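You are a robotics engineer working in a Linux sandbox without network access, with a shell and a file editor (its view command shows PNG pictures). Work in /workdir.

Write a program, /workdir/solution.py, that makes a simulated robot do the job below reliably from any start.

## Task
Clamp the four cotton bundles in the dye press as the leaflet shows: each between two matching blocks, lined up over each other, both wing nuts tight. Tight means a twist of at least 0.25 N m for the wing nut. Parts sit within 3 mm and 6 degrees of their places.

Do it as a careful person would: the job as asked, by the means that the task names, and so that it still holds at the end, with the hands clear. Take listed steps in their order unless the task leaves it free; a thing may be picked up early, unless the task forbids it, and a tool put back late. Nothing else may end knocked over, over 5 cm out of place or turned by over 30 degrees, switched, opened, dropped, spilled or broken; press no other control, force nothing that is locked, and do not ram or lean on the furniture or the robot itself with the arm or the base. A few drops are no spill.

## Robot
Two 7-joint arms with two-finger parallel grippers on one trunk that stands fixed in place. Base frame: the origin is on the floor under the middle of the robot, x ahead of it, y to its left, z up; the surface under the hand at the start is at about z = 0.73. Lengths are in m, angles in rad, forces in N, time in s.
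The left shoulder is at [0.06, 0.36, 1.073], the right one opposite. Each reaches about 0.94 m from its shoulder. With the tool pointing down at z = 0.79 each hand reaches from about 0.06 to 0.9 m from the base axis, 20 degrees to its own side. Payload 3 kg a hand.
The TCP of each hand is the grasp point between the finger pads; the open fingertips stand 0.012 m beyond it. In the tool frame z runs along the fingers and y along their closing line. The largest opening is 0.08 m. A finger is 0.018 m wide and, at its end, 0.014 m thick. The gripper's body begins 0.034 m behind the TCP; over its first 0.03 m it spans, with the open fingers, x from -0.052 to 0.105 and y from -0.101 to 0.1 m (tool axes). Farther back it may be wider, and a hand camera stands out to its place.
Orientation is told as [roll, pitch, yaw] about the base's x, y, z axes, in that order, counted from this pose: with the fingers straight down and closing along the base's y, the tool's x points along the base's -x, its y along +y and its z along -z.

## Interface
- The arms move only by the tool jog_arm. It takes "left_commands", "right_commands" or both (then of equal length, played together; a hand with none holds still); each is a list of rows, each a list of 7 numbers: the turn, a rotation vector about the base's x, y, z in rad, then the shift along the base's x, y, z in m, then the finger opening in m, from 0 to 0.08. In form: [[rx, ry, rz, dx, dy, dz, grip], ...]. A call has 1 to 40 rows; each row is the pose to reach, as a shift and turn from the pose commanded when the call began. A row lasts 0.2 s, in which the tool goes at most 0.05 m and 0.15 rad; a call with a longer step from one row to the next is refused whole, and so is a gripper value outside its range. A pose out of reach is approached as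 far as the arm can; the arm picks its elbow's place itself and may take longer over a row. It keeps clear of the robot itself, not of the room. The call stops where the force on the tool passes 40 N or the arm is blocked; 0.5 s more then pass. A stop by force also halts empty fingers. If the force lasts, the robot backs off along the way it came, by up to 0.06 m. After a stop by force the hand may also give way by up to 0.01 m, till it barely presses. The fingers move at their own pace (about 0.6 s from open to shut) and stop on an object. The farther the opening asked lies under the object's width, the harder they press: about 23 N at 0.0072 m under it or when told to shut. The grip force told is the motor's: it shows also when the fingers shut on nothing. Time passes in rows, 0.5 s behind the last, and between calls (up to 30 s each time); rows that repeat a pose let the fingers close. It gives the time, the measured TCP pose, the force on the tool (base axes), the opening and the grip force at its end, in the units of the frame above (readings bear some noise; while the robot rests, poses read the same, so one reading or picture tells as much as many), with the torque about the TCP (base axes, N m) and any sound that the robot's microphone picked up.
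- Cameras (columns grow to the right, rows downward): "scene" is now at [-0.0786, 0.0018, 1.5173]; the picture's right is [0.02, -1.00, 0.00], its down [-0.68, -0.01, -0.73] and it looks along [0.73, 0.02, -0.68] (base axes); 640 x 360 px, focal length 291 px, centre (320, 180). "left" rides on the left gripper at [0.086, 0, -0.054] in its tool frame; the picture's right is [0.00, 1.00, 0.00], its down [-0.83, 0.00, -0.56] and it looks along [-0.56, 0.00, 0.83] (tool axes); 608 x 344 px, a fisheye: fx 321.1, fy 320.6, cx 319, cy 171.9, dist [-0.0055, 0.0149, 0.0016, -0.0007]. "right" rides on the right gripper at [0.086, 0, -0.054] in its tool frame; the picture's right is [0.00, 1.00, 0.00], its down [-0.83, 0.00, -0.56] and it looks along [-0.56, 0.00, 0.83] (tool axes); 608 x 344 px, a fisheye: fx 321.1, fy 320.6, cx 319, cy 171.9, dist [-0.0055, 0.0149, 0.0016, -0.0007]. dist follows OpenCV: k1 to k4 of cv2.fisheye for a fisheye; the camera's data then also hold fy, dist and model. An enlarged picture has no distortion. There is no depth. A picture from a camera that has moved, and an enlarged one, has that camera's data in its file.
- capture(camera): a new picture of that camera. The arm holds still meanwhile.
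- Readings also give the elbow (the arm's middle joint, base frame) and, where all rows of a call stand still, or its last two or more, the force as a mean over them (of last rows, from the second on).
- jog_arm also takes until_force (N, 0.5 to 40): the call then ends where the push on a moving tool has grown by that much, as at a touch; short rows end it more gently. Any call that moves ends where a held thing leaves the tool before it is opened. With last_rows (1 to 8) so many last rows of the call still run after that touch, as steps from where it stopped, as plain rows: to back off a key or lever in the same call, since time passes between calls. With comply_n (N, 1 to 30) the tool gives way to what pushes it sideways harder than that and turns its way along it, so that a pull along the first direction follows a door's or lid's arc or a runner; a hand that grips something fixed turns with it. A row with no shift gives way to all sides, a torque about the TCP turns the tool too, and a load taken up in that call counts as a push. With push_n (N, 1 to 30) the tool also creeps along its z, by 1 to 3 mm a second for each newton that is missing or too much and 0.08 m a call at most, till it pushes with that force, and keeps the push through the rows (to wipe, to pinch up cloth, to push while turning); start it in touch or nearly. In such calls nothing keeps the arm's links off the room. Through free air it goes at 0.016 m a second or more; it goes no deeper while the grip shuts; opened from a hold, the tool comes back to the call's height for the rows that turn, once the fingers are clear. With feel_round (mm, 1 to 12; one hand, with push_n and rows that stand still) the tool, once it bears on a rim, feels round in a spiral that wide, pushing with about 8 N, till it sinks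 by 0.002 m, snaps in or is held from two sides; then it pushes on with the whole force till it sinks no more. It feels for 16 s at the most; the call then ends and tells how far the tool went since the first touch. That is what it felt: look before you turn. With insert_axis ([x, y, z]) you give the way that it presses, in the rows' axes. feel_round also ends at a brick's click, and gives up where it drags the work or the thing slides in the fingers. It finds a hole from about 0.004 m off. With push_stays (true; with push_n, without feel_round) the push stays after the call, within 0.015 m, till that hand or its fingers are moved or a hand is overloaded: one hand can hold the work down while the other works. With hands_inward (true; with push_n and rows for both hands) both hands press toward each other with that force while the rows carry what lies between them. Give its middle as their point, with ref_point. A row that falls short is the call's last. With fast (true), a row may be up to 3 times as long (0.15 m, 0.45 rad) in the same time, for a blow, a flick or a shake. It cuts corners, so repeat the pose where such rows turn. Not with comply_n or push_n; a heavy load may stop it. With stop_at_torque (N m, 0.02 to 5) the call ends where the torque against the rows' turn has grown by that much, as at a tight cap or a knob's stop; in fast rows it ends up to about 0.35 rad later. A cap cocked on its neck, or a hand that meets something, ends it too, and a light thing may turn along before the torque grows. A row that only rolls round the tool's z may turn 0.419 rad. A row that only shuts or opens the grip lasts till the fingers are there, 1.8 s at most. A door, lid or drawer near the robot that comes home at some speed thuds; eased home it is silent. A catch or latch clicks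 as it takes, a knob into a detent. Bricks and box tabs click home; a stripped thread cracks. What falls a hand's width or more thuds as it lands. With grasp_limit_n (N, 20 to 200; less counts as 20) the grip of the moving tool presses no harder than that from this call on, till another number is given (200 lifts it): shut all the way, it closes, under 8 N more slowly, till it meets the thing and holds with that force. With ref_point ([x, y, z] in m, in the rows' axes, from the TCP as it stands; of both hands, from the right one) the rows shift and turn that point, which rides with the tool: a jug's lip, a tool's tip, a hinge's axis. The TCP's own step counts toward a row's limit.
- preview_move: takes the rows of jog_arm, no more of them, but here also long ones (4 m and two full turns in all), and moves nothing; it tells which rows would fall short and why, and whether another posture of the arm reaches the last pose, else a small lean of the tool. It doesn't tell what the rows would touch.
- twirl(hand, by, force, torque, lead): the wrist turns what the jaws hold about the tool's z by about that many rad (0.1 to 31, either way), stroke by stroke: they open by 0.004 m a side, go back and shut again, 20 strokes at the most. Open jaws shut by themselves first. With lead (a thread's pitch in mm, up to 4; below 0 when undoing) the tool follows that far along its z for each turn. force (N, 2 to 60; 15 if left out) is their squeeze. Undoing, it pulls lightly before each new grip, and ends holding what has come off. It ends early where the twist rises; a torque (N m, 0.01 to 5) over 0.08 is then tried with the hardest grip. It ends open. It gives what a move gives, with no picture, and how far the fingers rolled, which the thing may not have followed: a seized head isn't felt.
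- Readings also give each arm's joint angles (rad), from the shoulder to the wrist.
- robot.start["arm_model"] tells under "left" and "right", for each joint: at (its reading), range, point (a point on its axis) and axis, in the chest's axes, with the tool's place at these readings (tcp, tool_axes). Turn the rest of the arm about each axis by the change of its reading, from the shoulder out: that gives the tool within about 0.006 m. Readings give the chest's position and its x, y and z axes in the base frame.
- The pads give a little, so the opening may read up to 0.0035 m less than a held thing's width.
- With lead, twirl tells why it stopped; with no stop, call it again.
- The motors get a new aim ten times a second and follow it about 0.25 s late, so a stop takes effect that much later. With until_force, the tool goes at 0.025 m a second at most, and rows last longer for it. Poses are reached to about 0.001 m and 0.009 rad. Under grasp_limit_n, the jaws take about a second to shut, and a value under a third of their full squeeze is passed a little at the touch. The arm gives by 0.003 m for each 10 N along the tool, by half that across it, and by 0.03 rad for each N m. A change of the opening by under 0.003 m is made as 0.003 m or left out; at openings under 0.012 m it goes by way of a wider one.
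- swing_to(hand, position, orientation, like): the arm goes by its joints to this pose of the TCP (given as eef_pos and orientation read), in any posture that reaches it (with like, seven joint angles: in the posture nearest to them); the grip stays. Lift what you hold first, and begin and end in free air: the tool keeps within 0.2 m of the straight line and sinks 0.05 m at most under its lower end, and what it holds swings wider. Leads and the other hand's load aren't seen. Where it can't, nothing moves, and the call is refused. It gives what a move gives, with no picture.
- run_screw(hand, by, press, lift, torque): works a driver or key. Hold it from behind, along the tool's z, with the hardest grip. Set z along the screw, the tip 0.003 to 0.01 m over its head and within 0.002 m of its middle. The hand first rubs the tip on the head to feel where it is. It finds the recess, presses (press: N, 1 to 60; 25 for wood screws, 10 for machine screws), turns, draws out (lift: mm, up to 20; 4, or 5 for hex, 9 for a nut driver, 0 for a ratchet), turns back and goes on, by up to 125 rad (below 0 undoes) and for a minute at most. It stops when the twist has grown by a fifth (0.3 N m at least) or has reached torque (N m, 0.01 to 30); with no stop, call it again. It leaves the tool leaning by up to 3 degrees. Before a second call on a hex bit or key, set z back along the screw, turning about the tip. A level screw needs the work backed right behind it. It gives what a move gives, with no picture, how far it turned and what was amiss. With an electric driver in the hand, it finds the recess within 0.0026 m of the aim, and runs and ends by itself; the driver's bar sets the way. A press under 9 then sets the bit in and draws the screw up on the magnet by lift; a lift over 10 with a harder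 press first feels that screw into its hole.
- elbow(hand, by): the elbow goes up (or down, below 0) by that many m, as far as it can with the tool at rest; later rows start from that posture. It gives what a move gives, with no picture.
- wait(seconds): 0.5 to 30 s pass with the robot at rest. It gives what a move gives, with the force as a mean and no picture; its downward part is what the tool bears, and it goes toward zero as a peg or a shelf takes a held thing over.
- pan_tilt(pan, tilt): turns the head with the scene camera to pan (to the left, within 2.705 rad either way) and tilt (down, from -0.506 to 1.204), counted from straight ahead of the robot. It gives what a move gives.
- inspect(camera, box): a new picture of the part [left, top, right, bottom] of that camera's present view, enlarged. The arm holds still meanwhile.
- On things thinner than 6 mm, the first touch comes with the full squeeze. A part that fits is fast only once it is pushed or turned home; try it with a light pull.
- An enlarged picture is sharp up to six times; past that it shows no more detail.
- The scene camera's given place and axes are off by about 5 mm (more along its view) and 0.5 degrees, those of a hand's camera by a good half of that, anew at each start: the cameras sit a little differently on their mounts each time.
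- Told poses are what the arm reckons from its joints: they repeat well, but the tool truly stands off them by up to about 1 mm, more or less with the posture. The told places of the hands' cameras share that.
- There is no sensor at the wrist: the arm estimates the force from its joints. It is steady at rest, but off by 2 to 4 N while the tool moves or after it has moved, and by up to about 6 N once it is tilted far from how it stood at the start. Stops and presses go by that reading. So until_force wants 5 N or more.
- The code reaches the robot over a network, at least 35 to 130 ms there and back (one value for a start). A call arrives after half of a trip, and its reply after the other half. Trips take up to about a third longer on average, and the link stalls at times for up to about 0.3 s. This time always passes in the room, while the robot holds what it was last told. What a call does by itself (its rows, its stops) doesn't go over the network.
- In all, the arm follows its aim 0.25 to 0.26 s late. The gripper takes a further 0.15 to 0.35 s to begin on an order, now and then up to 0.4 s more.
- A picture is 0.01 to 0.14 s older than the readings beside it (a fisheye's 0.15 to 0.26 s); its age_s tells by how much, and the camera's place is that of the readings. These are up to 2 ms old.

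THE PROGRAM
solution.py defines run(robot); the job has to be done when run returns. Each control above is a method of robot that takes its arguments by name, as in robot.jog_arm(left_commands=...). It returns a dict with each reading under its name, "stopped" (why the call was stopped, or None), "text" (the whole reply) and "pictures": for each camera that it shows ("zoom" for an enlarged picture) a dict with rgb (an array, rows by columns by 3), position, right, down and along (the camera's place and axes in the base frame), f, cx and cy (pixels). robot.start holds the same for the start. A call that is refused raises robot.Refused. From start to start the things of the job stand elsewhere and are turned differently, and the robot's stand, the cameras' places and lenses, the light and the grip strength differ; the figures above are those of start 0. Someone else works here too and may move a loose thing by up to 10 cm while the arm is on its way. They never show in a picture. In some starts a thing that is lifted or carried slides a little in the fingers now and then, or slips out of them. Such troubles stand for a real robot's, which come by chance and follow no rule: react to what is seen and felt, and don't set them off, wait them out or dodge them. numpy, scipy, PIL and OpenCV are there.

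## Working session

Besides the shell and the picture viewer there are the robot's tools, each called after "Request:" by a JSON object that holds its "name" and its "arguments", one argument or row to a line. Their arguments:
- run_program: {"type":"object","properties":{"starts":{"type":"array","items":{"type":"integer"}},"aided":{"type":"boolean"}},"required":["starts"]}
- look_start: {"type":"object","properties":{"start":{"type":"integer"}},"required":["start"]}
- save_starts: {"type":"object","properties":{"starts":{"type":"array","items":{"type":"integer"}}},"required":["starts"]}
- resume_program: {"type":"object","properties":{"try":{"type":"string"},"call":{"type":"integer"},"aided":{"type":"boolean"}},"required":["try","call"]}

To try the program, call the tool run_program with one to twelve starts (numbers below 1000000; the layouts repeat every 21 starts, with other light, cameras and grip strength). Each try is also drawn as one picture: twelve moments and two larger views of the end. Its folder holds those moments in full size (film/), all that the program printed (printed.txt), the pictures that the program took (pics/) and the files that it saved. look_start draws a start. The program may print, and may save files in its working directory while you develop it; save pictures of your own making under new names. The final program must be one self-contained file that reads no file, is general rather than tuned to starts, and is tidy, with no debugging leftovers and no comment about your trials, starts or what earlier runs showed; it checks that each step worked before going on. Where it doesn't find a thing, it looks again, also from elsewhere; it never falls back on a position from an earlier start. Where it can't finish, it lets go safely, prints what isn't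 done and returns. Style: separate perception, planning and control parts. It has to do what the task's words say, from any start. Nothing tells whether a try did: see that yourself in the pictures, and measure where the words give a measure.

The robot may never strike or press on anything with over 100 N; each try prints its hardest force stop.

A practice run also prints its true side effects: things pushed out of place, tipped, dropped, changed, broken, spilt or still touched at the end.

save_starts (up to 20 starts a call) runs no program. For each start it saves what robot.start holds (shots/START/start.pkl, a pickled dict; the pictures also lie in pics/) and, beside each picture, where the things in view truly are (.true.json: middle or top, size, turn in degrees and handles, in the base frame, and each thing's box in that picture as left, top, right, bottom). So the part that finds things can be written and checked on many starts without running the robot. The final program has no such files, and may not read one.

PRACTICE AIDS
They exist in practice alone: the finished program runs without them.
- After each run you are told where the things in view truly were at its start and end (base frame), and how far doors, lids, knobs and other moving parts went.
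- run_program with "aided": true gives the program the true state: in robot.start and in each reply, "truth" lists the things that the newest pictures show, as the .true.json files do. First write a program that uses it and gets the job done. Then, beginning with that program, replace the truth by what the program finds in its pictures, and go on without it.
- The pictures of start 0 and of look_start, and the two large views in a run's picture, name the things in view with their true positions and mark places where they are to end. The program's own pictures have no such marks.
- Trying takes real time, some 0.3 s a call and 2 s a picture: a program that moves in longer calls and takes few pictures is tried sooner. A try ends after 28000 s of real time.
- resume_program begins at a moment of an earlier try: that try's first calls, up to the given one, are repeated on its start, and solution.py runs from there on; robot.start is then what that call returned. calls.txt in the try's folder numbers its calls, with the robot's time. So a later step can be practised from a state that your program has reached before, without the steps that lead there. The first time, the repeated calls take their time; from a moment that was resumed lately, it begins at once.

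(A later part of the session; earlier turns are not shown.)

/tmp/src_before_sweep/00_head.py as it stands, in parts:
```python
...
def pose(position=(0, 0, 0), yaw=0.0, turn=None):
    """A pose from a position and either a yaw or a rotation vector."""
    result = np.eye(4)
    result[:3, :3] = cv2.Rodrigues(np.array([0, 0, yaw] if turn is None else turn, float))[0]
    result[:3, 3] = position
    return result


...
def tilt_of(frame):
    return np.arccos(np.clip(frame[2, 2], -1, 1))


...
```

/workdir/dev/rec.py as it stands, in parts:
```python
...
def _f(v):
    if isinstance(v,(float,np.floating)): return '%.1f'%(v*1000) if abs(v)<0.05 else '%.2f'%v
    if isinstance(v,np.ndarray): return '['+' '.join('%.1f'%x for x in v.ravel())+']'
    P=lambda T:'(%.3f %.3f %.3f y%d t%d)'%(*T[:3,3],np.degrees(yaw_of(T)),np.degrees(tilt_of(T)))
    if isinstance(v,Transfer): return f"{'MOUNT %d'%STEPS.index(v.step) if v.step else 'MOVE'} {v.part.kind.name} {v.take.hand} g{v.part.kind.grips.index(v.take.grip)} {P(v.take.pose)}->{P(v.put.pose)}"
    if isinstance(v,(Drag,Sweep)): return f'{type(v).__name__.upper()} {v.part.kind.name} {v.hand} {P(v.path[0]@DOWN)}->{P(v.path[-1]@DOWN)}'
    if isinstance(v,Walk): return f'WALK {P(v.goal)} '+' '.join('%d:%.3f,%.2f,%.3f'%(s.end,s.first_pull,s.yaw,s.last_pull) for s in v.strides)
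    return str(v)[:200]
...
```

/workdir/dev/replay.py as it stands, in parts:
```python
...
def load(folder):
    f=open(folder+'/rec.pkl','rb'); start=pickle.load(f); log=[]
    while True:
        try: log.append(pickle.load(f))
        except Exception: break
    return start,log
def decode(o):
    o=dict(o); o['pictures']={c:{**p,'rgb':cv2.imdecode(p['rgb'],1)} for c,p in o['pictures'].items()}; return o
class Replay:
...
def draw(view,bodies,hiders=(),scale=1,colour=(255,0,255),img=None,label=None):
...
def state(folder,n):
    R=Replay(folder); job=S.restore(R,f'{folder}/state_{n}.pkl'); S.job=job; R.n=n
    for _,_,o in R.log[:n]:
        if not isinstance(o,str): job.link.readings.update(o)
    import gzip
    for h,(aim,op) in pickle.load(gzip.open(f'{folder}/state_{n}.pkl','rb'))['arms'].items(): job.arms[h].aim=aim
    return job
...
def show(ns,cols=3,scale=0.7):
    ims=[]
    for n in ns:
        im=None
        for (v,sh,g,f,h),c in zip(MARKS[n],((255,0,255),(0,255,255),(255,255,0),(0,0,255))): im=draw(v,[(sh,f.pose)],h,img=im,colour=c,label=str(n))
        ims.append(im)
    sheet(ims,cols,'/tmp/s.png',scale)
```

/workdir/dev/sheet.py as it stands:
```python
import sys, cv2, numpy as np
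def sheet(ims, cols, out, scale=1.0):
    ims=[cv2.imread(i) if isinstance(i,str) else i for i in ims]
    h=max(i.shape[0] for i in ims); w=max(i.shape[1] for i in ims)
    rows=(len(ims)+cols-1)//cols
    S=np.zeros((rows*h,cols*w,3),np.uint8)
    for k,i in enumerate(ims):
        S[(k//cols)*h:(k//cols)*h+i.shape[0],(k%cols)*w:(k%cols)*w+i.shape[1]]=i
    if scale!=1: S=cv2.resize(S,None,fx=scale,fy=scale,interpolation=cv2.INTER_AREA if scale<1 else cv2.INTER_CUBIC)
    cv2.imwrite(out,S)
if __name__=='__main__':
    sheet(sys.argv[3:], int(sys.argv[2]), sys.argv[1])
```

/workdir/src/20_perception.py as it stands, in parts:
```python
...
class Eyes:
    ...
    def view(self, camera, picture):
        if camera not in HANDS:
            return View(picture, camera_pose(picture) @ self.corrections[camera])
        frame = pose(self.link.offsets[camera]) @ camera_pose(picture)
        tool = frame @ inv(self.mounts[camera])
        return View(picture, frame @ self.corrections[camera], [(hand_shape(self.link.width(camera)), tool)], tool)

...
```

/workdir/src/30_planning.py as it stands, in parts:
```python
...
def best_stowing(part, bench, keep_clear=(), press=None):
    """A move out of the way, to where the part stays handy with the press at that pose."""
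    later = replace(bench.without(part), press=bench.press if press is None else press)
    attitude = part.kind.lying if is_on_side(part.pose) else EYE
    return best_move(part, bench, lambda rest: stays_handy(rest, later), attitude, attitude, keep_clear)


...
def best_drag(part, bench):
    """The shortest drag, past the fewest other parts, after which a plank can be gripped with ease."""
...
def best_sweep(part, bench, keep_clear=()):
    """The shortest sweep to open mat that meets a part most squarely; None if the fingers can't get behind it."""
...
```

```bash
cd /workdir; python3 dev/judge.py 'runs/073*' | cut -c1-330; echo; head -50 runs/073_start135/log.txt | grep -v "^[0-9]* scene .*block\|scene cotton" | cut -c1-170; echo; grep -E "clamp bar|TROUBLE|stop" runs/073_start128/log.txt | cut -c1-170
```

```text
runs/073_start128 | 15 | worst 347.3 mm | ('clamp bar', (0, 0.868)) | turn 4
runs/073_start129 | 16 | worst 213.7 mm | ('thick washer', (0.108, 0.879)) | turn 1 | 284 triangle block (-0.042, 0.8) [-1.  4.  0.]
runs/073_start132 | 15 | worst 2.2 mm | ('square block', (0.042, 0.8215)) | turn 1
runs/073_start134 | 15 | worst 2.0 mm | ('cotton bundle', (0.042, 0.838)) | turn 1 | 545 thick washer (0.108, 0.879) [1. 2. 0.]
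runs/073_start135 | 10 | worst 398.2 mm | ('hexagon block', (0.042, 0.767)) | turn 41
runs/073_start137 | 15 | worst 1.7 mm | ('thick washer', (-0.108, 0.879)) | turn 1
runs/073_start139 | 16 | worst 298.8 mm | ('thick washer', (0.108, 0.879)) | turn 1
runs/073_start157 | 15 | worst 2.1 mm | ('hexagon block', (0.042, 0.8)) | turn 1

8 scene press base 0.83/527 [797.7 23.2 739.0] [-0.0 0.0 173.7]
26 calibration [96.4 72.9 80.9 74.8 94.9 82.9 72.8 96.9]
30 scene clamp bar 0.99/357 [838.5 -306.8 739.0] [-0.0 0.0 91.0]
31 scene middle board 0.96/446 [827.8 294.1 739.0] [0.0 0.0 -89.0]
34 scene washer 0.94/89 [578.6 158.5 739.0] [-0.0 0.0 0.0]
35 scene washer 0.98/90 [690.1 -85.0 739.0] [0.0 0.0 0.0]
35 scene wing nut 0.88/161 [634.6 -125.0 739.0] [-0.0 -0.0 91.3]
35 scene wing nut 0.86/166 [608.6 -52.9 746.8] [73.5 63.9 68.1]
35 ACTION MOVE washer left g0 (0.690 -0.085 0.739 y0 t0)->(0.614 0.099 0.739 y0 t0)
38 seen 1.00/88 [-0.2 0.4 0.0] [0.0 -0.0 -0.0]
41 width -1.2
43 seen 1.00/62 [0.1 0.4 0.0] [0.0 -0.0 -0.0]
43 seen 1.00/62 [-0.3 -0.0 0.3] [0.0 0.1 0.0]
47 held 1.00/62 [0.0 0.0 -0.0] [-0.0 -0.0 0.0]
53 seen 1.00/88 [-0.1 -0.3 0.0] [-0.0 -0.0 0.0]
53 ACTION MOVE wing nut right g0 (0.635 -0.125 0.739 y91 t0)->(0.611 -0.127 0.739 y149 t0)
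58 seen 0.94/154 [0.1 0.9 0.0] [0.0 0.0 0.3]
61 width -2.1
63 seen 0.97/114 [0.1 0.1 0.0] [0.0 -0.0 -0.0]
63 seen 0.98/113 [-0.3 -0.7 0.5] [0.0 -0.1 -0.2]
67 held 0.99/114 [-0.2 0.2 -0.2] [-0.3 0.2 0.1]
73 seen 0.94/154 [0.5 0.1 0.0] [-0.0 0.0 0.2]
73 ACTION MOVE wing nut right g11 (0.609 -0.053 0.747 y85 t90)->(0.603 -0.049 0.747 y-60 t90)
76 seen 0.97/118 [-0.4 3.2 0.0] [-16.7 1.8 -1.7]
79 width -1.6
81 seen 0.96/71 [1.6 0.5 0.0] [-0.2 -0.4 0.2]
81 seen 0.96/72 [-0.2 -0.8 0.6] [-0.5 0.5 -0.3]
85 held 0.95/74 [-0.3 0.4 0.3] [0.5 0.7 -1.1]
91 seen 0.96/119 [0.0 -0.2 0.0] [14.9 8.0 0.1]
91 ACTION WALK (0.710 -0.030 0.739 y89 t0) -1:0.014,0.72,0.000 1:0.000,1.57,0.000
94 width -0.4
95 lifted [1.9 -0.4 -11.2] [-0.4 -0.4 -4.1]
96 swung [0.8 0.9 -8.8] [0.0 -0.1 -0.2]
102 whole press 0.82/537 [-3.0 0.1 0.0] [-0.0 -0.0 2.8]
103 press 0.81/537 [-0.1 -0.0 0.0] [-0.0 0.0 -0.0]
109 width -0.7
110 lifted [0.8 0.4 -10.6] [0.7 -0.3 -3.8]
112 swung [0.7 1.9 -7.1] [0.2 1.3 0.0]

30 scene clamp bar 0.99/357 [924.2 -276.6 739.0] [-0.0 0.0 90.2]
104 stop stopped in row 3 (right hand): the force on the tool changed by as much as was asked; the commanded pose now lies on the row's line, as far along as the tool go
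200 stop stopped in row 6 (right hand): the force on the tool changed by as much as was asked; the commanded pose now lies on the row's line, as far along as the tool go
205 TROUBLE the cotton bundle has slipped in the fingers 
207 stop stopped in row 8 (right hand): the force on the tool changed by as much as was asked; the commanded pose now lies on the row's line, as far along as the tool go
498 stop stopped in row 4 (right hand): the held thing left the tool; the commanded pose is now the measured one
498 TROUBLE stopped in row 4 (right hand): the held thing left the tool; the commanded pose is now the measured one 
509 TROUBLE no way to get the clamp bar to its place 
517 scene clamp bar 0.99/352 [924.2 -276.5 739.0] [-0.0 -0.0 -89.8]
520 TROUBLE no way to get the clamp bar to its place 
528 scene clamp bar 0.99/352 [924.2 -276.5 739.0] [-0.0 -0.0 -89.8]
531 TROUBLE no way to get the clamp bar to its place 
```

```bash
cd /workdir && sed -n '/^class Sight/,/^class Eyes/p' src/20_perception.py; sed -n '/    def survey/,$p' src/20_perception.py; sed -n '/^# ---- Dragging/,/^class Sweep/p' src/30_planning.py
```

```text
class Sight(NamedTuple):
    """A body as a camera shows it that isn't calibrated yet."""
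    camera: str
    view: View
    shape: Shape
    fit: Fit

    @property
    def place(self):
        """Its pose if it stands on the mat's level."""
        return pose(self.view.along_rays(self.fit.pose[:3, 3], MAT_Z), yaw_of(self.fit.pose))


def at_depths(view, frames, depths):
    return [pose(depth * unit(frame[:3, 3] - view.eye)) @ frame for frame in frames for depth in depths]


def sight_of(camera, view, shape, guess):
    """Find a body that may seem a few percent nearer or farther than it is."""
    rough = locate(view, shape, swivelled(guess, np.arange(-2, 3) * 0.01), 0.04, UNCALIBRATED)
    depths = np.arange(-4, 5) * 0.01 * norm(guess[:3, 3] - view.eye)
    guesses = at_depths(view, [levelled(rough.pose)], depths)
    return Sight(camera, view, shape, locate(view, shape, guesses, 0.015, UNCALIBRATED, tries=3))


class Eyes:
    def survey(self, camera, bench):
        """Forget the loose parts that a camera shows to be gone, and add the missing ones that it shows."""
        corners = with_z(grid(*np.c_[Clutter.LOW - [0.02, 0], Clutter.HIGH]), 0)
        clutter = Clutter(self.look(camera, apply(bench.mat, corners)), bench.mat)
        bench.loose = list(filter(clutter.bears_out, bench.loose))
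        for body in bench.bodies():
            clutter.erase(body)
        views, wanted = [], bench.missing
        for blob in clutter.blobs():
            kinds = [kind for kind in likely_kinds(blob) if kind in wanted & bench.missing]
            if not kinds:
                continue
            half = (0.15, 0.07) if blob.length > 0.13 else (0.05, 0.05)
            around = apply(pose(blob.middle, blob.axis), with_z(2 * rectangle(*half), 0))
            view = next((view for view in views if view.shows(around).all()), None) or self.look(camera, around)
            views.append(view)
            fits = {kind: fit_blob(view, blob, kind, bench) for kind in kinds}
            found = [Part(kind, fit.pose) for kind, fit in fits.items() if fit]
            part = max(filter(clutter.bears_out, found), default=None,
                       key=lambda part: fits[part.kind].evidence * part.kind.shape.step)
            if part:
                log(camera + " " + part.kind.name, fits[part.kind], EYE)
                clutter.erase(part.body)
                bench.add(part)

    def calibrate(self, sights):
        """Learn how the cameras sit and how far the arms are off; gives the poses of the mat and the press."""
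        places = {sight.shape: sight.place for sight in sights if sight.shape in (MAT, BASE.shape)}
        spreads = {"scene": (0.005, 0.005, 0.015) + (0.009,) * 3, **dict.fromkeys(places, (0.02, 0.02, 0, 0, 0, 0.1))}
        for hand in HANDS:
            spreads[hand], spreads[hand + " arm"] = (0.003, 0.003) + (0.005,) * 4, (0.0008,) * 3 + (0,) * 3
        spreads.update({sight.view: (0.0003,) * 3 + (0.001,) * 3 for sight in sights if sight.shape in places})
        spread = np.concatenate(list(spreads.values()))

        def scene(numbers):
            changes, listed = dict(zip(spreads, numbers.reshape(-1, 6))), []
            for camera, view, shape, _ in sights:
                true = view.tool
                if shape in places:
                    true = moved(places[shape], changes[shape] + changes[view] - changes.get(camera + " arm", 0))
                listed.append((view, shape, view.pose @ inv(view.pose @ moved(EYE, changes[camera])) @ true, ()))
            return listed

        def mismatch(numbers):
            pixels = [view.project(apply(seeming, shape.points[::9]))
                      - view.project(apply(sight.fit.pose, shape.points[::9]))
                      for (view, shape, seeming, _), sight in zip(scene(numbers * spread), sights)]
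            return np.r_[np.concatenate(pixels).ravel() / 2, numbers]

        start = least_squares(mismatch, np.zeros(len(spread)), max_nfev=8).x * spread
        numbers, fits = adjust(scene, spread, (0.001, 0.0008, 0.0006), start)
        log("calibration", np.array([fit.support * 100 for fit in fits]))
        if min(fit.support for fit in fits) < 0.55:
            raise Trouble("the cameras don't agree on where the press is")
        changes = dict(zip(spreads, numbers.reshape(-1, 6)))
        for camera in self.corrections:
            self.corrections[camera] = self.corrections[camera] @ moved(EYE, changes[camera])
        for hand in HANDS:
            self.link.offsets[hand] += changes[hand + " arm"][:3]
        self.are_calibrated = True
        return [moved(places[shape], changes[shape]) for shape in (MAT, BASE.shape)]


# ---- Dragging and sweeping what can't be gripped where it lies

@dataclass
class Drag:
    """A corner of the shut fingers hooks into a plank's hole and pulls it along; the path is the tool's."""
    part: Part
    hand: str
    path: list
    swept: list
    blockers: list


def hook_pose(hand, hole, side):
    """The tool pose with that corner of the shut fingers at the hole, leaning no more than it has to."""
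    corner = np.array([-FINGER_WIDTH / 2, side * 0.0125, FINGER_TIP])
    upright = tool_pose(hole, bearing(hand, hole) + np.pi)
    tools = [upright @ pose(turn=(0, lean, 0)) @ pose(yaw=side * 0.28 / lean) @ pose(-corner)
             for lean in np.linspace(0.45, 0.78, 12)]
    return min(tools, key=lambda tool: strain(hand, tool) + 1.5 * tilt_of(tool @ DOWN))


def trailing(frame, end, way, trail):
    """The poses of a plank whose hole is pulled along the way, while it swings about a point that far behind."""
    hole, pivot = apply(frame, [(end * ROD_X, 0, 0), (end * (ROD_X - trail), 0, 0)])
    for spot in np.linspace(hole, hole + way, 2 + int(norm(way) / 0.02)):
        ahead = unit(spot - pivot)
        pivot = spot - trail * ahead
        yield pose(spot - ROD_X * ahead, np.arctan2(end * ahead[1], end * ahead[0]))


def is_passable(hand, path, surroundings):
    """Whether the shut hand can go along the path."""
    return all(strain(hand, tool) < np.inf and hand_gap(tool, 0, surroundings) > CLEARANCE
               and clears_forearm(hand, tool, surroundings) for tool in path)


def drag_of(part, end, way, bench):
    """The drag by the hole at that end; None if it is out of reach or something fixed is in the way."""
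    fixed, hole = replace(bench, loose=[]).surroundings(), apply(part.pose, (end * ROD_X, 0, part.kind.height))
    swept = [Part(part.kind, frame).footprint for trail in TRAILS for frame in trailing(part.pose, end, way, trail)]
    if in_the_way(swept[1:], [bench.base], 0.003):
        return None
    hand = nearer_hand(hole)
    for side in (-SIDE[hand], SIDE[hand]):
        path = [raised(hook_pose(hand, spot, side), -HOOK_DEPTH) for spot in np.linspace(hole, hole + way, 8)]
        if not bench.shuns(path[0]) and is_passable(hand, path, fixed):
            points = np.concatenate([apply(tool, HAND_POINTS) for tool in path])
            swept.append(hull(points[points[:, 2] < MAT_Z + NUT.height + 0.005]))
            return Drag(part, hand, path, swept, in_the_way(swept, bench.without(part).loose, 0.007))
    return None


def best_drag(part, bench):
    """The shortest drag, past the fewest other parts, after which a plank can be gripped with ease."""
    fixed = replace(bench, loose=[]).surroundings()

    def is_handy(frame):
        rest = Part(part.kind, frame)
        return (past_mat(bench.mat, apply(frame, [(-ROD_X, 0, 0), (ROD_X, 0, 0)])).max() < -0.01
                and any(strain(hold.hand, hold.tool) == 0 for hold in holds(rest, fixed, HANDS, firm_grips(rest))))

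    drags = []
    for end, yaw in product((-1, 1), yaw_of(bench.mat) + np.arange(-5, 6) * np.pi / 12):
        ways = (with_z(-length * heading(yaw), 0) for length in np.arange(0.03, 0.3, 0.01))
        way = next((way for way in ways if is_handy([*trailing(part.pose, end, way, TRAILS[0])][-1])), None)
        drags.append(way is not None and drag_of(part, end, way, bench))
    return min(filter(None, drags), default=None,
               key=lambda drag: norm((drag.path[-1] - drag.path[0])[:3, 3]) + 0.02 * len(drag.blockers))


@dataclass
class Sweep:
```

```bash
cd /workdir && sed -n '/^49[0-9] /,$p' runs/073_start128/log.txt | cut -c1-170 | head -30; grep "ACTION" runs/073_start128/log.txt | tail -3; cat > /tmp/a.py <<'EOF'
import sys; sys.path.insert(0,'dev')
from replay import *
ims=[]
for folder,ns in (('runs/073_start135',(8,9,10)),('runs/073_start128',(497,506,507))):
  st,log=load(folder)
  for n in ns:
    name,kw,o=log[n-1]
    o=decode(o)
    if not o['pictures']: continue
    k='zoom' if 'zoom' in o['pictures'] else list(o['pictures'])[0]
    im=np.ascontiguousarray(o['pictures'][k]['rgb'][:,:,::-1]); cv2.putText(im,f'{n} {name} {kw.get("camera")}',(4,16),0,0.55,(0,255,255),1)
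    ims.append(im)
sheet(ims,3,'/tmp/s.png',0.9)
EOF
python3 /tmp/a.py
```

```text
491 seen 0.97/154 [-0.1 0.1 0.0] [0.0 0.0 -0.0]
494 width -1.9
496 seen 1.00/112 [-0.0 0.6 0.0] [0.0 -0.0 -0.0]
496 seen 0.95/112 [-0.4 -1.0 0.8] [0.1 -0.1 -0.1]
498 stop stopped in row 4 (right hand): the held thing left the tool; the commanded pose is now the measured one
498 TROUBLE stopped in row 4 (right hand): the held thing left the tool; the commanded pose is now the measured one 
504 whole press 0.92/1043 [1.0 0.1 -0.3] [0.0 0.0 0.1]
505 press 0.96/286 [-0.4 -0.2 0.1] [-0.0 0.0 -0.0]
505 top 1.00/62 [-0.2 0.1 -0.0] [-0.2 1.0 -0.0]
505 top 0.99/90 [0.2 0.5 0.0] [-0.3 0.7 -0.5]
509 scene wing nut 0.79/150 [738.3 -380.6 751.9] [85.8 98.3 54.7]
509 ACTION None
509 TROUBLE no way to get the clamp bar to its place 
512 whole press 0.90/1043 [0.1 0.6 -0.1] [0.0 0.0 0.0]
513 press 0.96/286 [-0.3 -0.2 0.1] [-0.0 0.0 -0.0]
513 top 1.00/62 [-0.2 0.1 -0.0] [-0.2 1.0 -0.0]
513 top 0.97/90 [0.2 0.4 0.0] [-0.4 0.7 -0.5]
517 scene clamp bar 0.99/352 [924.2 -276.5 739.0] [-0.0 -0.0 -89.8]
518 scene washer 0.99/90 [714.5 -531.0 730.0] [0.0 0.0 0.0]
519 scene washer 1.00/90 [676.1 164.6 739.0] [-0.0 0.0 0.0]
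520 scene wing nut 0.79/150 [738.4 -380.7 751.9] [85.7 98.6 54.5]
520 scene wing nut 0.91/166 [732.7 -468.5 737.8] [70.7 57.8 32.3]
520 ACTION None
520 TROUBLE no way to get the clamp bar to its place 
523 whole press 0.90/1043 [0.3 0.2 -0.1] [0.0 0.0 0.0]
524 press 0.96/286 [-0.2 -0.2 0.1] [-0.0 0.0 -0.0]
524 top 1.00/62 [-0.2 0.1 -0.0] [-0.2 1.0 -0.0]
524 top 0.97/90 [0.2 0.5 0.0] [-0.4 0.7 -0.5]
528 scene clamp bar 0.99/352 [924.2 -276.5 739.0] [-0.0 -0.0 -89.8]
529 scene washer 0.99/90 [714.4 -531.0 730.0] [0.0 0.0 0.0]
509 ACTION None
520 ACTION None
531 ACTION None
```

View /tmp/s.png

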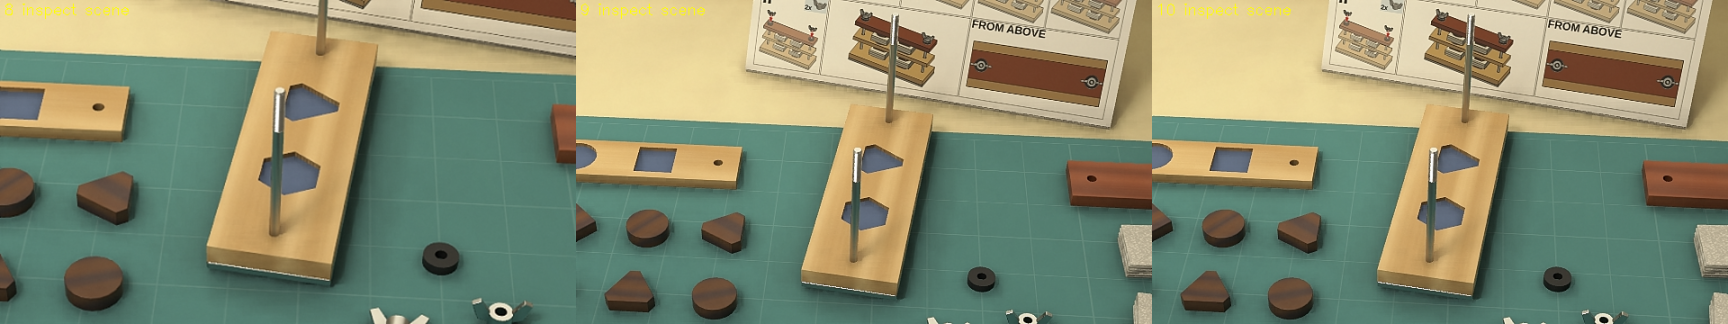

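```bash
cd /workdir && grep "ACTION" runs/073_start128/log.txt | grep -v MOUNT | cut -c1-130; cat > /tmp/a.py <<'EOF'
import sys; sys.path.insert(0,'dev')
from replay import *
ims=[]
folder='runs/073_start128'
job=state(folder,520); b=job.bench
st,log=load(folder)
for n in (491,496,509,520):
    name,kw,o=log[n-1]
    o=decode(o); job.link.readings.update(o)
    v=job.eyes.view(kw['camera'],o['pictures']['zoom'])
    ims.append(draw(v,[p.body for p in b.loose] if n==520 else [],label=str(n)))
sheet(ims,2,'/tmp/s.png',1)
for p in b.loose: print(p.kind.name,p.middle,p.bottom,np.degrees(S.tilt_of(p.pose)),p.pose[2,:3])
bar=b.loose[0]; d=S.best_drag(bar,b); print([(p.kind.name,p.middle) for p in d.blockers])
for p in d.blockers: print(S.best_stowing(p,b,d.swept) is not None, S._f(S.best_sweep(p,b,d.swept)))
EOF
python3 /tmp/a.py; sed -n '/^def firm_grips/,/^def best_relay/p' src/30_planning.py | head -150
```

```text
36 ACTION MOVE wing nut right g0 (0.723 -0.092 0.739 y90 t0)->(0.725 -0.399 0.739 y90 t0)
54 ACTION MOVE wing nut right g11 (0.699 0.012 0.747 y68 t90)->(0.733 -0.466 0.738 y59 t90)
72 ACTION MOVE washer right g0 (0.665 -0.121 0.739 y0 t0)->(0.715 -0.529 0.730 y0 t0)
90 ACTION MOVE cotton bundle right g0 (0.728 -0.216 0.739 y-95 t0)->(0.725 -0.222 0.739 y-90 t0)
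108 ACTION WALK (0.700 -0.030 0.739 y-90 t0) -1:0.004,-0.89,0.000 1:0.000,-1.57,0.000
293 ACTION MOVE square block left g0 (0.822 0.351 0.739 y45 t0)->(0.744 0.514 0.730 y59 t0)
311 ACTION MOVE round block left g0 (0.822 0.273 0.739 y0 t0)->(0.697 0.367 0.739 y0 t0)
329 ACTION DRAG middle board left (0.922 0.208 0.765 y-168 t44)->(0.804 0.244 0.764 y-152 t25)
486 ACTION MOVE wing nut right g0 (0.725 -0.399 0.739 y89 t0)->(0.708 -0.246 0.739 y90 t0)
509 ACTION None
520 ACTION None
531 ACTION None
clamp bar [ 0.9242 -0.2765  0.746 ] 0.7390000000123575 0.0 [ 0. -0.  1.]
washer [ 0.7145 -0.531   0.734 ] 0.7299999999950422 0.0 [-0.  0.  1.]
washer [0.6761 0.1646 0.743 ] 0.7389999999974312 0.0 [-0. -0.  1.]
wing nut [ 0.7476 -0.3796  0.7462] 0.7390084298100543 121.2795905628726 [-0.018   0.8545 -0.5192]
wing nut [ 0.7421 -0.474   0.7379] 0.7293481214622526 89.66007102005733 [-0.3197  0.9475  0.0059]
[('wing nut', array([ 0.7476, -0.3796,  0.7462]))]
False SWEEP wing nut right (0.782 -0.403 0.752 y146 t0)->(0.707 -0.353 0.752 y146 t0)
def firm_grips(part):
    return [grip for grip in part.kind.grips if grip.is_firm and tilt_of(part.pose) < 0.01]


def useful_grips(part):
    """The grips with which a part can be fitted into the press, stood upright or laid flat."""
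    if is_on_side(part.pose):
        return [grip for grip in part.kind.grips if (part.kind.tipping @ grip.tool)[2, 0] > 0.7]
    return firm_grips(part) or part.kind.grips


@dataclass
class Transfer:
    part: Part
    take: Hold
    put: Hold
    step: Part = None  # the leaflet's step that it does, if any

    @property
    def cost(self):
        turn = yaw_and_lean(self.take.hand, self.take.tool)[0] - yaw_and_lean(self.put.hand, self.put.tool)[0]
        return self.take.cost + self.put.cost + 0.2 * abs(turn) + norm((self.take.pose - self.put.pose)[:3, 3])


def best_transfer(parts, goals, bench, firm=True):
    """The cheapest way to bring one of the parts to one of the goal poses in one go, or None."""
    transfers = []
    for part in parts:
        surroundings = bench.without(part).surroundings()
        takes = holds(part, surroundings, HANDS, firm_grips(part) if firm else part.kind.grips)
        hands, grips = {take.hand for take in takes}, {take.grip for take in takes}
        puts = [hold for goal in goals for hold in holds(Part(part.kind, goal), surroundings, hands, grips)]
        transfers += [Transfer(part, take, put) for take, put in product(takes, puts)
                      if take.hand == put.hand and take.grip is put.grip
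                      and not (bench.shuns(take.tool) or bench.shuns(put.tool))]
    return min(transfers, key=lambda transfer: transfer.cost, default=None)


def goal_poses(step, press):
    """The poses that a step allows; a nut can be set on at any turn."""
    return swivelled(press @ step.pose, np.arange(6 if step.kind is NUT else 1) * np.pi / 6)


def free_spots(part, bench, taken):
    """Spots clear of the outlines taken; first those that are near, roomy and away from the table's edge."""
    radius = min(part.kind.radius, 0.05)
    local = grid(*[np.linspace(-far, far, round(far / 0.004)) for far in WORK_SIZE / 2 - radius - 0.004])
    past = box_gap(local, MAT_SIZE / 2)
    local = np.c_[local, -MAT_THICKNESS * (past > 0)][np.abs(past - 0.005) > radius + 0.008]
    spots = apply(bench.mat, local)
    room = np.min([outline_gaps(spots, outline) for outline in taken], 0) - radius
    costs = (norm(spots - part.middle, axis=1) + 40 * np.maximum(0, 0.03 - room)
             + 10 * np.maximum(0, 0.06 - local[:, 0] - MAT_SIZE[0] / 2) + 8 * np.maximum(0, spots[:, 0] - 0.75))
    spots = spots[[index for index in np.argsort(costs) if room[index] > 0.01]]
    while len(spots):
        yield spots[0]
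        spots = spots[norm(spots - spots[0], axis=1) > 0.025]
    for step in bench.stack:
        if step.kind is BAR and not is_on_side(part.pose):
            yield apply(bench.press @ step.pose, UP * BAR.height)


def best_move(part, bench, suits, attitude, release, keep_clear=()):
    """A transfer to a free spot where the part, let go in one attitude and resting in another, suits; or None."""
    kind, others = part.kind, [bench.base, *bench.without(part).loose]
    taken = [other.footprint for other in others] + list(keep_clear)
    hands = {hold.hand for hold in holds(part, bench.without(part).surroundings(), HANDS, kind.grips)}
    yaws = np.arange(0, 2 * np.pi / (1 if is_on_side(part.pose) else kind.folds) - 0.01, np.pi / 6)

    def is_free(rest):
        past = past_mat(bench.mat, with_z(rest.footprint, 0))
        return rest.pose[2, 3] > MAT_Z + BASE_TOP or not (
            past.min() < 0 < past.max() or in_the_way(taken, [rest], 0.009)
            or in_the_way([rest.footprint], others, 0.009))

    for spot in free_spots(part, bench, taken):
        if any(reaches(hand, spot + UP * FINGER_TIP) for hand in hands):
            rests = [Part(kind, pose(spot, yaw) @ attitude) for yaw in yaws]
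            goals = [rest.pose @ inv(attitude) @ release for rest in rests if is_free(rest) and suits(rest)]
            transfer = goals and best_transfer([part], goals, bench, firm=False)
            if transfer:
                return transfer
    return None


def settled(frame, mat):
    """Where a part comes to rest that is let go at that pose."""
    if is_on_side(frame) or tilt_of(frame) < 0.01:
        return frame
    return at_height(levelled(frame), MAT_Z if past_mat(mat, frame[:3, 3]) < 0 else TABLE_Z)


def best_relay(part, goals, bench):
```

View /tmp/s.png

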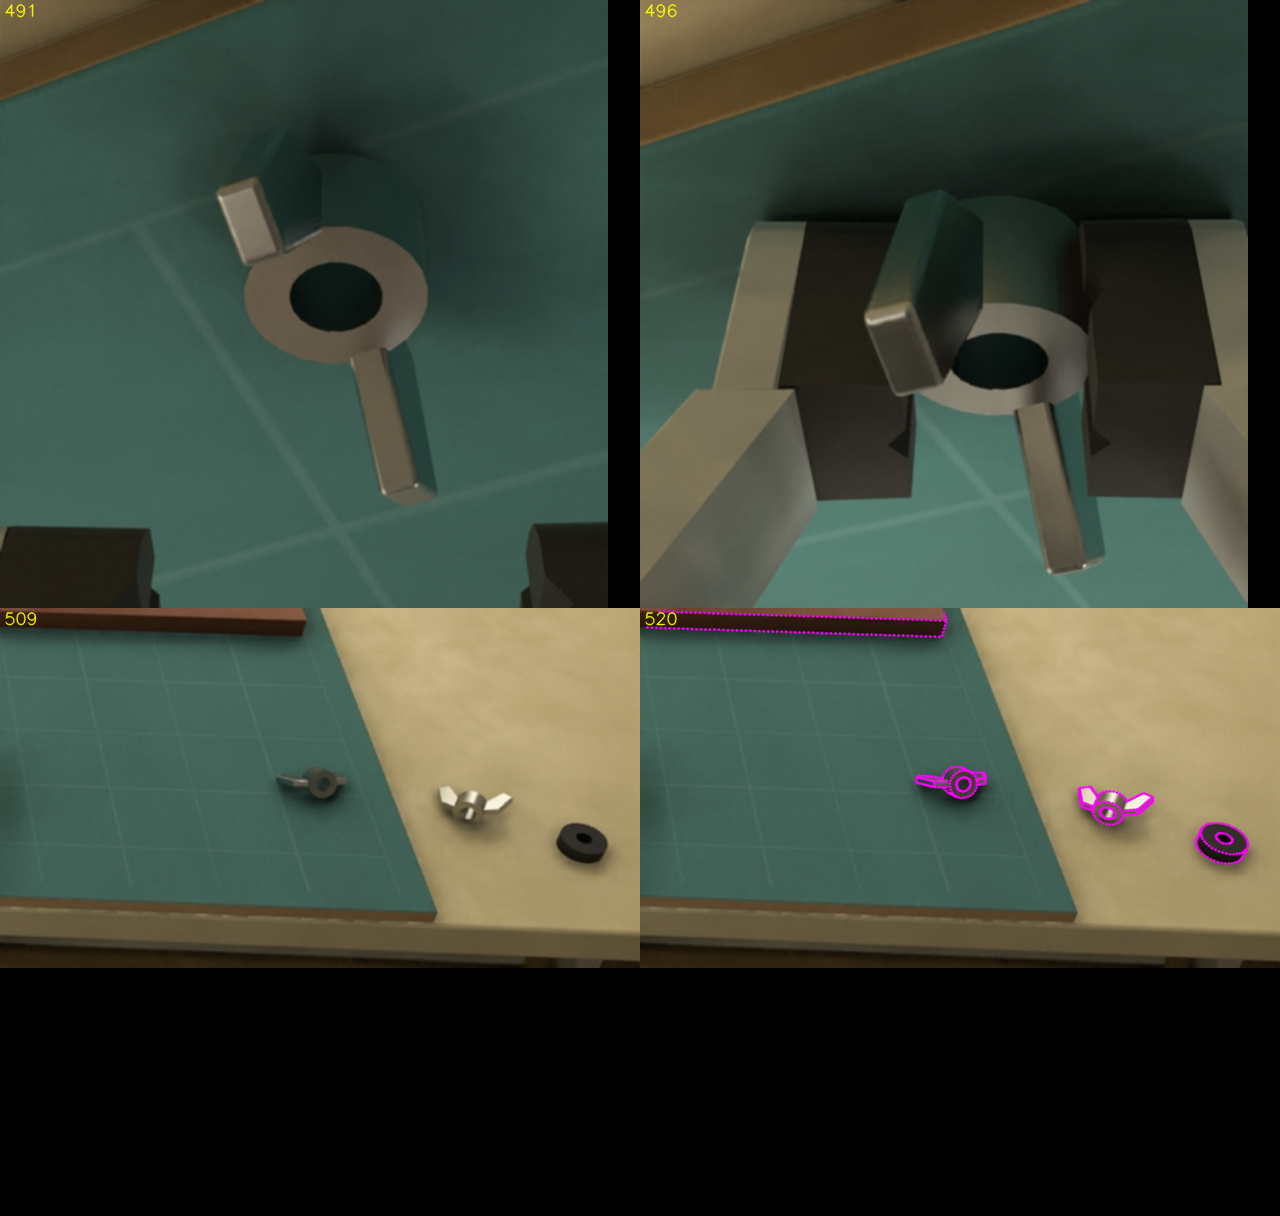

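```bash
cd /workdir; sed -n 20,212p src/10_parts.py
```

```text
ON_SIDE = pose(turn=(np.pi / 2, 0, 0))
NUT_ROLLS = (0, -0.29, 0.29)  # a nut on its side may roll till a wing touches down

HANDS = ("left", "right")
SIDE = {"left": 1, "right": -1}
FINGER_TIP, FINGER_WIDTH = 0.012, 0.018
MAX_OPENING = 0.08
CAMERA_AT = np.array([0.086, 0.0, -0.054])


@dataclass(eq=False)
class Grip:
    tool: np.ndarray  # the tool's pose in the part's frame
    width: float
    is_firm: bool = True  # good enough to fit the part into the press, not just to move it


@dataclass(eq=False)
class Kind:
    name: str
    shape: Shape
    outline: np.ndarray
    height: float
    folds: int  # in how many turns about its axis it looks the same
    grips: list
    lying: np.ndarray = None  # its pose when it lies on its side
    tipping: np.ndarray = None  # a pose from which it tips upright when it is let go

    @property
    def radius(self):
        return norm(self.outline, axis=1).max()

    def turns(self):
        return [pose(yaw=2 * np.pi * k / self.folds) for k in range(self.folds)]


def top_grips(width, tips_at, yaws=(0,), aside=0.0, back=0.0):
    """Grips from above, at yaw 0 across the part's y, the fingertips that far over its underside."""
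    return [Grip(pose((0, aside, tips_at + FINGER_TIP), yaw) @ DOWN @ pose((-back, 0, 0)), width) for yaw in yaws]


def leaning(grips):
    """The same grips leant about their closing line, to reach farther or past an obstacle."""
    def leant(tool, lean):
        height = 0.0007 + FINGER_TIP * np.cos(lean) + FINGER_WIDTH / 2 * np.sin(abs(lean))
        return at_height(tool @ pose(turn=(0, lean, 0)) @ pose((0, 0, -0.007)), height)

    return [Grip(leant(grip.tool, lean), grip.width, False) for grip in grips for lean in (-0.38, 0.38, 0.58)]


def side_grips(width, spot, axis_height, yaws=(np.pi / 2, -np.pi / 2)):
    """Grips on a part that lies on its side, at that spot of its axis; at yaw 0 they close along it."""
    return [Grip(pose(UP * spot) @ inv(ON_SIDE) @ grip.tool, width, False)
            for grip in top_grips(width, 0.0003 - axis_height, yaws)]


def on_edge(foot, lean, height):
    """The pose of a part that leans over the edge of its foot."""
    return pose((0, -foot, height), turn=(lean, 0, 0)) @ pose((0, foot, 0))


def is_on_side(frame):
    return abs(tilt_of(frame) - np.pi / 2) < 0.35


def unrolled(frame):
    """A part that lies on its side, turned till its x is level, and its axis too unless that dips much."""
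    if not is_on_side(frame):
        return frame
    frame = frame @ pose(yaw=wrap(-np.arctan2(frame[2, 0], frame[2, 1]), np.pi))
    return frame @ pose(turn=(np.clip(frame[2, 2] / frame[2, 1], -0.1, 0.1), 0, 0))


def block_kind(name, outline, folds):
    low, high = outline[:, 1].min(), outline[:, 1].max()
    deep, shallow = (top_grips(high - low, tips_at, (0, np.pi)[:1 + folds % 2], aside=(high + low) / 2)
                     for tips_at in (0.002, POCKET_DEPTH + 0.0008))
    shape = Shape(0.002, fuzz=0.00025, is_round=folds > 6).prism(outline, 0, 0.014, rounding=0.0002)
    return Kind(name, shape, outline, 0.014, folds, deep + shallow + leaning(deep))


def board_kind(name, height, pockets):
    outline = rectangle(0.26, 0.056)
    shape = Shape(0.003).prism(outline, 0, height)
    for rim in pockets + [polygon(0.0047, 12) + [x, 0] for x in (-ROD_X, ROD_X)]:
        shape.rim(rim, height)
    return Kind(name, shape, outline, height, 1 if pockets else 2, top_grips(0.056, 0.002, (0, np.pi), back=0.010))


def rod_shape(low, step, corners):
    """A rod from that height up to its chamfered tip."""
    shape = Shape(step, is_round=True).prism(polygon(ROD_RADIUS, corners), low, ROD_TOP - 0.0015, ends=False)
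    return shape.rim(polygon(0.003, corners), ROD_TOP)


def base_kind():
    outline = rectangle(*BASE_SIZE)
    shape = Shape(0.003).prism(outline, 0.008, BASE_TOP - 0.0002).prism(outline, 0, 0.008, edges=False)
    shape.rim(polygon(0.024 + POCKET_PLAY / np.cos(np.pi / 6), 6) + [POCKET_X, 0], BASE_TOP)
    shape.rim(cut_triangle(0.0162 + POCKET_PLAY, 0.024 + POCKET_PLAY) - [POCKET_X, 0], BASE_TOP)
    for x in (-ROD_X, ROD_X):
        shape.join(rod_shape(BASE_TOP, 0.006, 12), pose((x, 0, 0)))
    return Kind("press base", shape, outline, BASE_TOP, 1, [])


def washer_kind():
    outline = polygon(0.013, 40)
    shape = Shape(0.0015, is_round=True).prism(outline, 0, 0.008).rim(polygon(0.0045, 20), 0.008)
    grips = top_grips(0.026, 0.0006)
    grips += leaning(grips) + side_grips(0.026, 0.004, 0.01)
    lying = pose((0, 0.004, 0.013)) @ ON_SIDE
    return Kind("washer", shape, outline, 0.008, 24, grips, lying, on_edge(0.013, 0.9, 0.002))


def nut_kind():
    bore = polygon(0.0044, 12)
    shape = Shape(0.0015).prism(polygon(HUB_RADIUS, 28), 0, HUB_HEIGHT)
    shape.rim(bore, HUB_HEIGHT).rim(bore, 0, -UP)
    for yaw in (0, np.pi):
        shape.prism(WING, -0.0017, 0.0017, pose(yaw=yaw) @ ON_SIDE)
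    outline = rectangle(2 * WING_TIP[0], 2 * HUB_RADIUS)
    grips = top_grips(2 * HUB_RADIUS, 0.001, (-HUB_FLAT, HUB_FLAT))
    grips += [replace(grip, is_firm=False) for grip in top_grips(2 * WING_TIP[0], 0.009, (np.pi / 2,))]
    grips += leaning(grips[:2]) + side_grips(2 * WING_TIP[0], WING_TIP[1] + 0.001, 0.0078)
    grips += side_grips(0.0145, 0.0075, 0.0078, (0, np.pi))
    lying = pose((0, HUB_HEIGHT, 0.0078)) @ ON_SIDE
    return Kind("wing nut", shape, outline, WING[:, 1].max(), 2, grips, lying, on_edge(HUB_RADIUS, 0.57, 0.008))


def bundle_kind():
    outline = rectangle(0.056, 0.056)
    shape = Shape(0.002, fuzz=0.0005).prism(outline, 0, 0.019, rounding=0.0003, taper=0.0011)
    grips = top_grips(0.056, 0.004)
    return Kind("cotton bundle", shape, outline, 0.019, 4, grips + leaning(grips))


TRIANGLE = block_kind("triangle block", cut_triangle(0.0162, 0.024), 3)
HEXAGON = block_kind("hexagon block", polygon(0.024, 6), 6)
SQUARE = block_kind("square block", rectangle(0.038, 0.038), 4)
ROUND = block_kind("round block", polygon(0.021, 48), 24)
BLOCKS = (TRIANGLE, HEXAGON, SQUARE, ROUND)
BOARD = board_kind("middle board", 0.012, [rectangle(*[0.038 + 2 * POCKET_PLAY] * 2) + [POCKET_X, 0],
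                                           polygon(0.021 + POCKET_PLAY, 40) - [POCKET_X, 0]])
BAR = board_kind("clamp bar", 0.014, [])
BASE, BUNDLE, WASHER, NUT = base_kind(), bundle_kind(), washer_kind(), nut_kind()
MAT = Shape(0.01).prism(rectangle(*MAT_SIZE), -MAT_THICKNESS, 0, edges=False).rim(rectangle(*MAT_SIZE), 0)
ROD_TIP = rod_shape(ROD_TOP - 0.011, 0.0007, 28)
TABLE = Shape(0).box((-1, 1), (-1, 1), (-0.1, -MAT_THICKNESS))
BACKDROP = joined([(Shape(0).box((0, 1), (-1, 1), (0, 1)), pose((0.2, 0, 0), turn=(0, 0.35, 0)))])  # the leaflet's room
PLANKS = (BOARD, BAR)
ON_RODS = (BOARD, BAR, WASHER, NUT)


@dataclass(eq=False)
class Part:
    kind: Kind
    pose: np.ndarray

    @property
    def body(self):
        return self.kind.shape, self.pose

    @property
    def middle(self):
        return apply(self.pose, UP * self.kind.height / 2)

    @property
    def bottom(self):
        return apply(self.pose, self.kind.shape.points)[:, 2].min()

    @property
    def top(self):
        return apply(self.pose, self.kind.shape.points)[:, 2].max()

    @property
    def footprint(self):
        return hull(apply(self.pose, np.concatenate(self.kind.shape.corners)))

    def gap(self, outline):
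        return outline_gaps(apply(self.pose, self.kind.shape.points[::3]), outline).min()


@dataclass(eq=False)
class Load(Part):
    """A part in the fingers. Its pose, and the pose that the camera made of it, are in the tool's frame."""
    seeming: np.ndarray = None
    taken_at: np.ndarray = None  # the tool's pose when it gripped the part

    def tool_for(self, goal, height):
        """The tool pose that brings the part that high over the goal."""
        return raised(goal @ inv(self.pose), height)
```

```bash
cd /workdir && sed -n '/^class Hold/,/^def firm_grips/p' src/30_planning.py; sed -n '/^def best_relay/,/^# ---- Dragging/p' src/30_planning.py; sed -n '/^def resting_poses/,/^class Blob/p' src/20_perception.py
```

```text
class Hold:
    """A way for a hand to hold a part that lies at a pose."""
    hand: str
    grip: Grip
    pose: np.ndarray
    cost: float

    @property
    def tool(self):
        return self.pose @ self.grip.tool

    @property
    def opening(self):
        return self.grip.width + SPARE_OPENING


def holds(part, surroundings, hands, grips):
    """The holds on a part that are in reach and leave the open hand clear; deep, firm ones cost least."""
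    found = []
    for frame, grip in product([unrolled(part.pose) @ turn for turn in part.kind.turns()], grips):
        tool = frame @ grip.tool
        if tilt_of(tool @ DOWN) > 1.1:
            continue
        able = [Hold(hand, grip, frame, strain(hand, tool) + 20 * grip.tool[2, 3] + (not grip.is_firm))
                for hand in hands]
        able = [hold for hold in able if hold.cost < np.inf and clears_forearm(hold.hand, tool, surroundings)]
        gap = hand_gap(tool, able[0].opening, surroundings) if able else 0
        if gap >= CLEARANCE:
            found += [replace(hold, cost=hold.cost + 300 * max(0, 0.004 - gap)) for hold in able]
    return found


def firm_grips(part):
def best_relay(part, goals, bench):
    """A move after which the part stands upright and can be brought to one of the goals in one go."""
    release = part.kind.tipping if is_on_side(part.pose) else EYE
    return best_move(part, bench, lambda rest: best_transfer([rest], goals, bench.without(part)), EYE, release)


def best_righting(part, bench):
    """A move after which a part that lies on its side stands upright."""
    return is_on_side(part.pose) and best_move(
        part, bench, lambda rest: stays_handy(rest, bench.without(part)), EYE, part.kind.tipping)


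def stays_handy(part, bench):
    """Whether a part can still be gripped when its turn comes and the press is that much fuller."""
    turn = max(index for index, step in enumerate(STEPS) if step.kind is part.kind)
    others = [other for other in bench.without(part).loose if other.kind in [step.kind for step in STEPS[turn:]]]
    return bool(holds(part, replace(bench, stack=STEPS[:turn], loose=others).surroundings(), HANDS, useful_grips(part)))


def best_stowing(part, bench, keep_clear=(), press=None):
    """A move out of the way, to where the part stays handy with the press at that pose."""
    later = replace(bench.without(part), press=bench.press if press is None else press)
    attitude = part.kind.lying if is_on_side(part.pose) else EYE
    return best_move(part, bench, lambda rest: stays_handy(rest, later), attitude, attitude, keep_clear)


def in_the_way(outlines, parts, margin):
    middles = np.array([part.middle for part in parts]).reshape(-1, 3)
    gaps = np.transpose([outline_gaps(middles, outline) for outline in outlines])
    return [part for part, row in zip(parts, gaps) if any(
        gap < 1.2 * part.kind.radius + margin and part.gap(outline) < margin for outline, gap in zip(outlines, row))]


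# ---- Dragging and sweeping what can't be gripped where it lies
def resting_poses(kind, spot, bench):
    """The heights and tilts that a part may have about a spot: on the table, on a ledge or across its edge."""
    reach = min(kind.radius, 0.03)
    if past_mat(bench.mat, spot) > reach - 0.012:
        yield pose(UP * TABLE_Z)
    ledges = [(apply(bench.mat, with_z(rectangle(*MAT_SIZE), 0))[:, :2], TABLE_Z, MAT_THICKNESS)]
    if bench.press is not None:
        ledges += [(part.footprint, MAT_Z, part.kind.height)
                   for part in [bench.base, *bench.loose] if part.kind is not NUT]
    for outline, floor, height in ledges:
        overs = ((spot[:2] - outline) * outward(outline)).sum(1)
        hinge = np.cross(UP, with_z(outward(outline)[overs.argmax()], 0))
        if overs.max() < 0.008:
            yield pose(UP * (floor + height))
        for past in (0.15 * reach, 0.6 * reach) if -0.014 < overs.max() < reach + 0.006 else ():
            tilt = np.arcsin(min(0.8, height / (reach + past)))
            yield pose(UP * (floor + reach * np.sin(tilt)), turn=tilt * hinge)


def attitudes(kind, axis=0.0):
    """The ways in which a part may lie on a level, each at all its yaws; a long part lies along the axis."""
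    if kind.radius > 0.1:
        return [swivelled(EYE, axis + np.add.outer((0, np.pi)[:3 - kind.folds], np.arange(-2, 3) * 0.02).ravel())]
    ways = [swivelled(EYE, [0] if kind.shape.is_round else np.arange(0, 2 * np.pi / kind.folds - 0.01, np.pi / 18))]
    if kind.lying is not None:
        ways += [[pose(yaw=yaw) @ kind.lying @ pose(yaw=roll) for yaw in np.arange(30) * np.pi / 15]
                 for roll in (NUT_ROLLS if kind is NUT else [0])]
    if kind is NUT:
        ways.append([raised(frame @ DOWN, kind.height) for frame in ways[0]])
    return ways


def propped(kind):
    """The poses of a part that leans on something in any way, with its lowest point at the origin's level."""
    turns = np.arange(12) * np.pi / 6
    for tilt, yaw, spin in grid(turns[1:7], turns, turns[:max(1, 12 // kind.folds)]):
        part = Part(kind, pose(yaw=yaw) @ pose(turn=(tilt, 0, 0)) @ pose(yaw=spin))
        yield pose(-with_z(part.middle[:2], part.bottom)) @ part.pose


@dataclass
class Blob:
```

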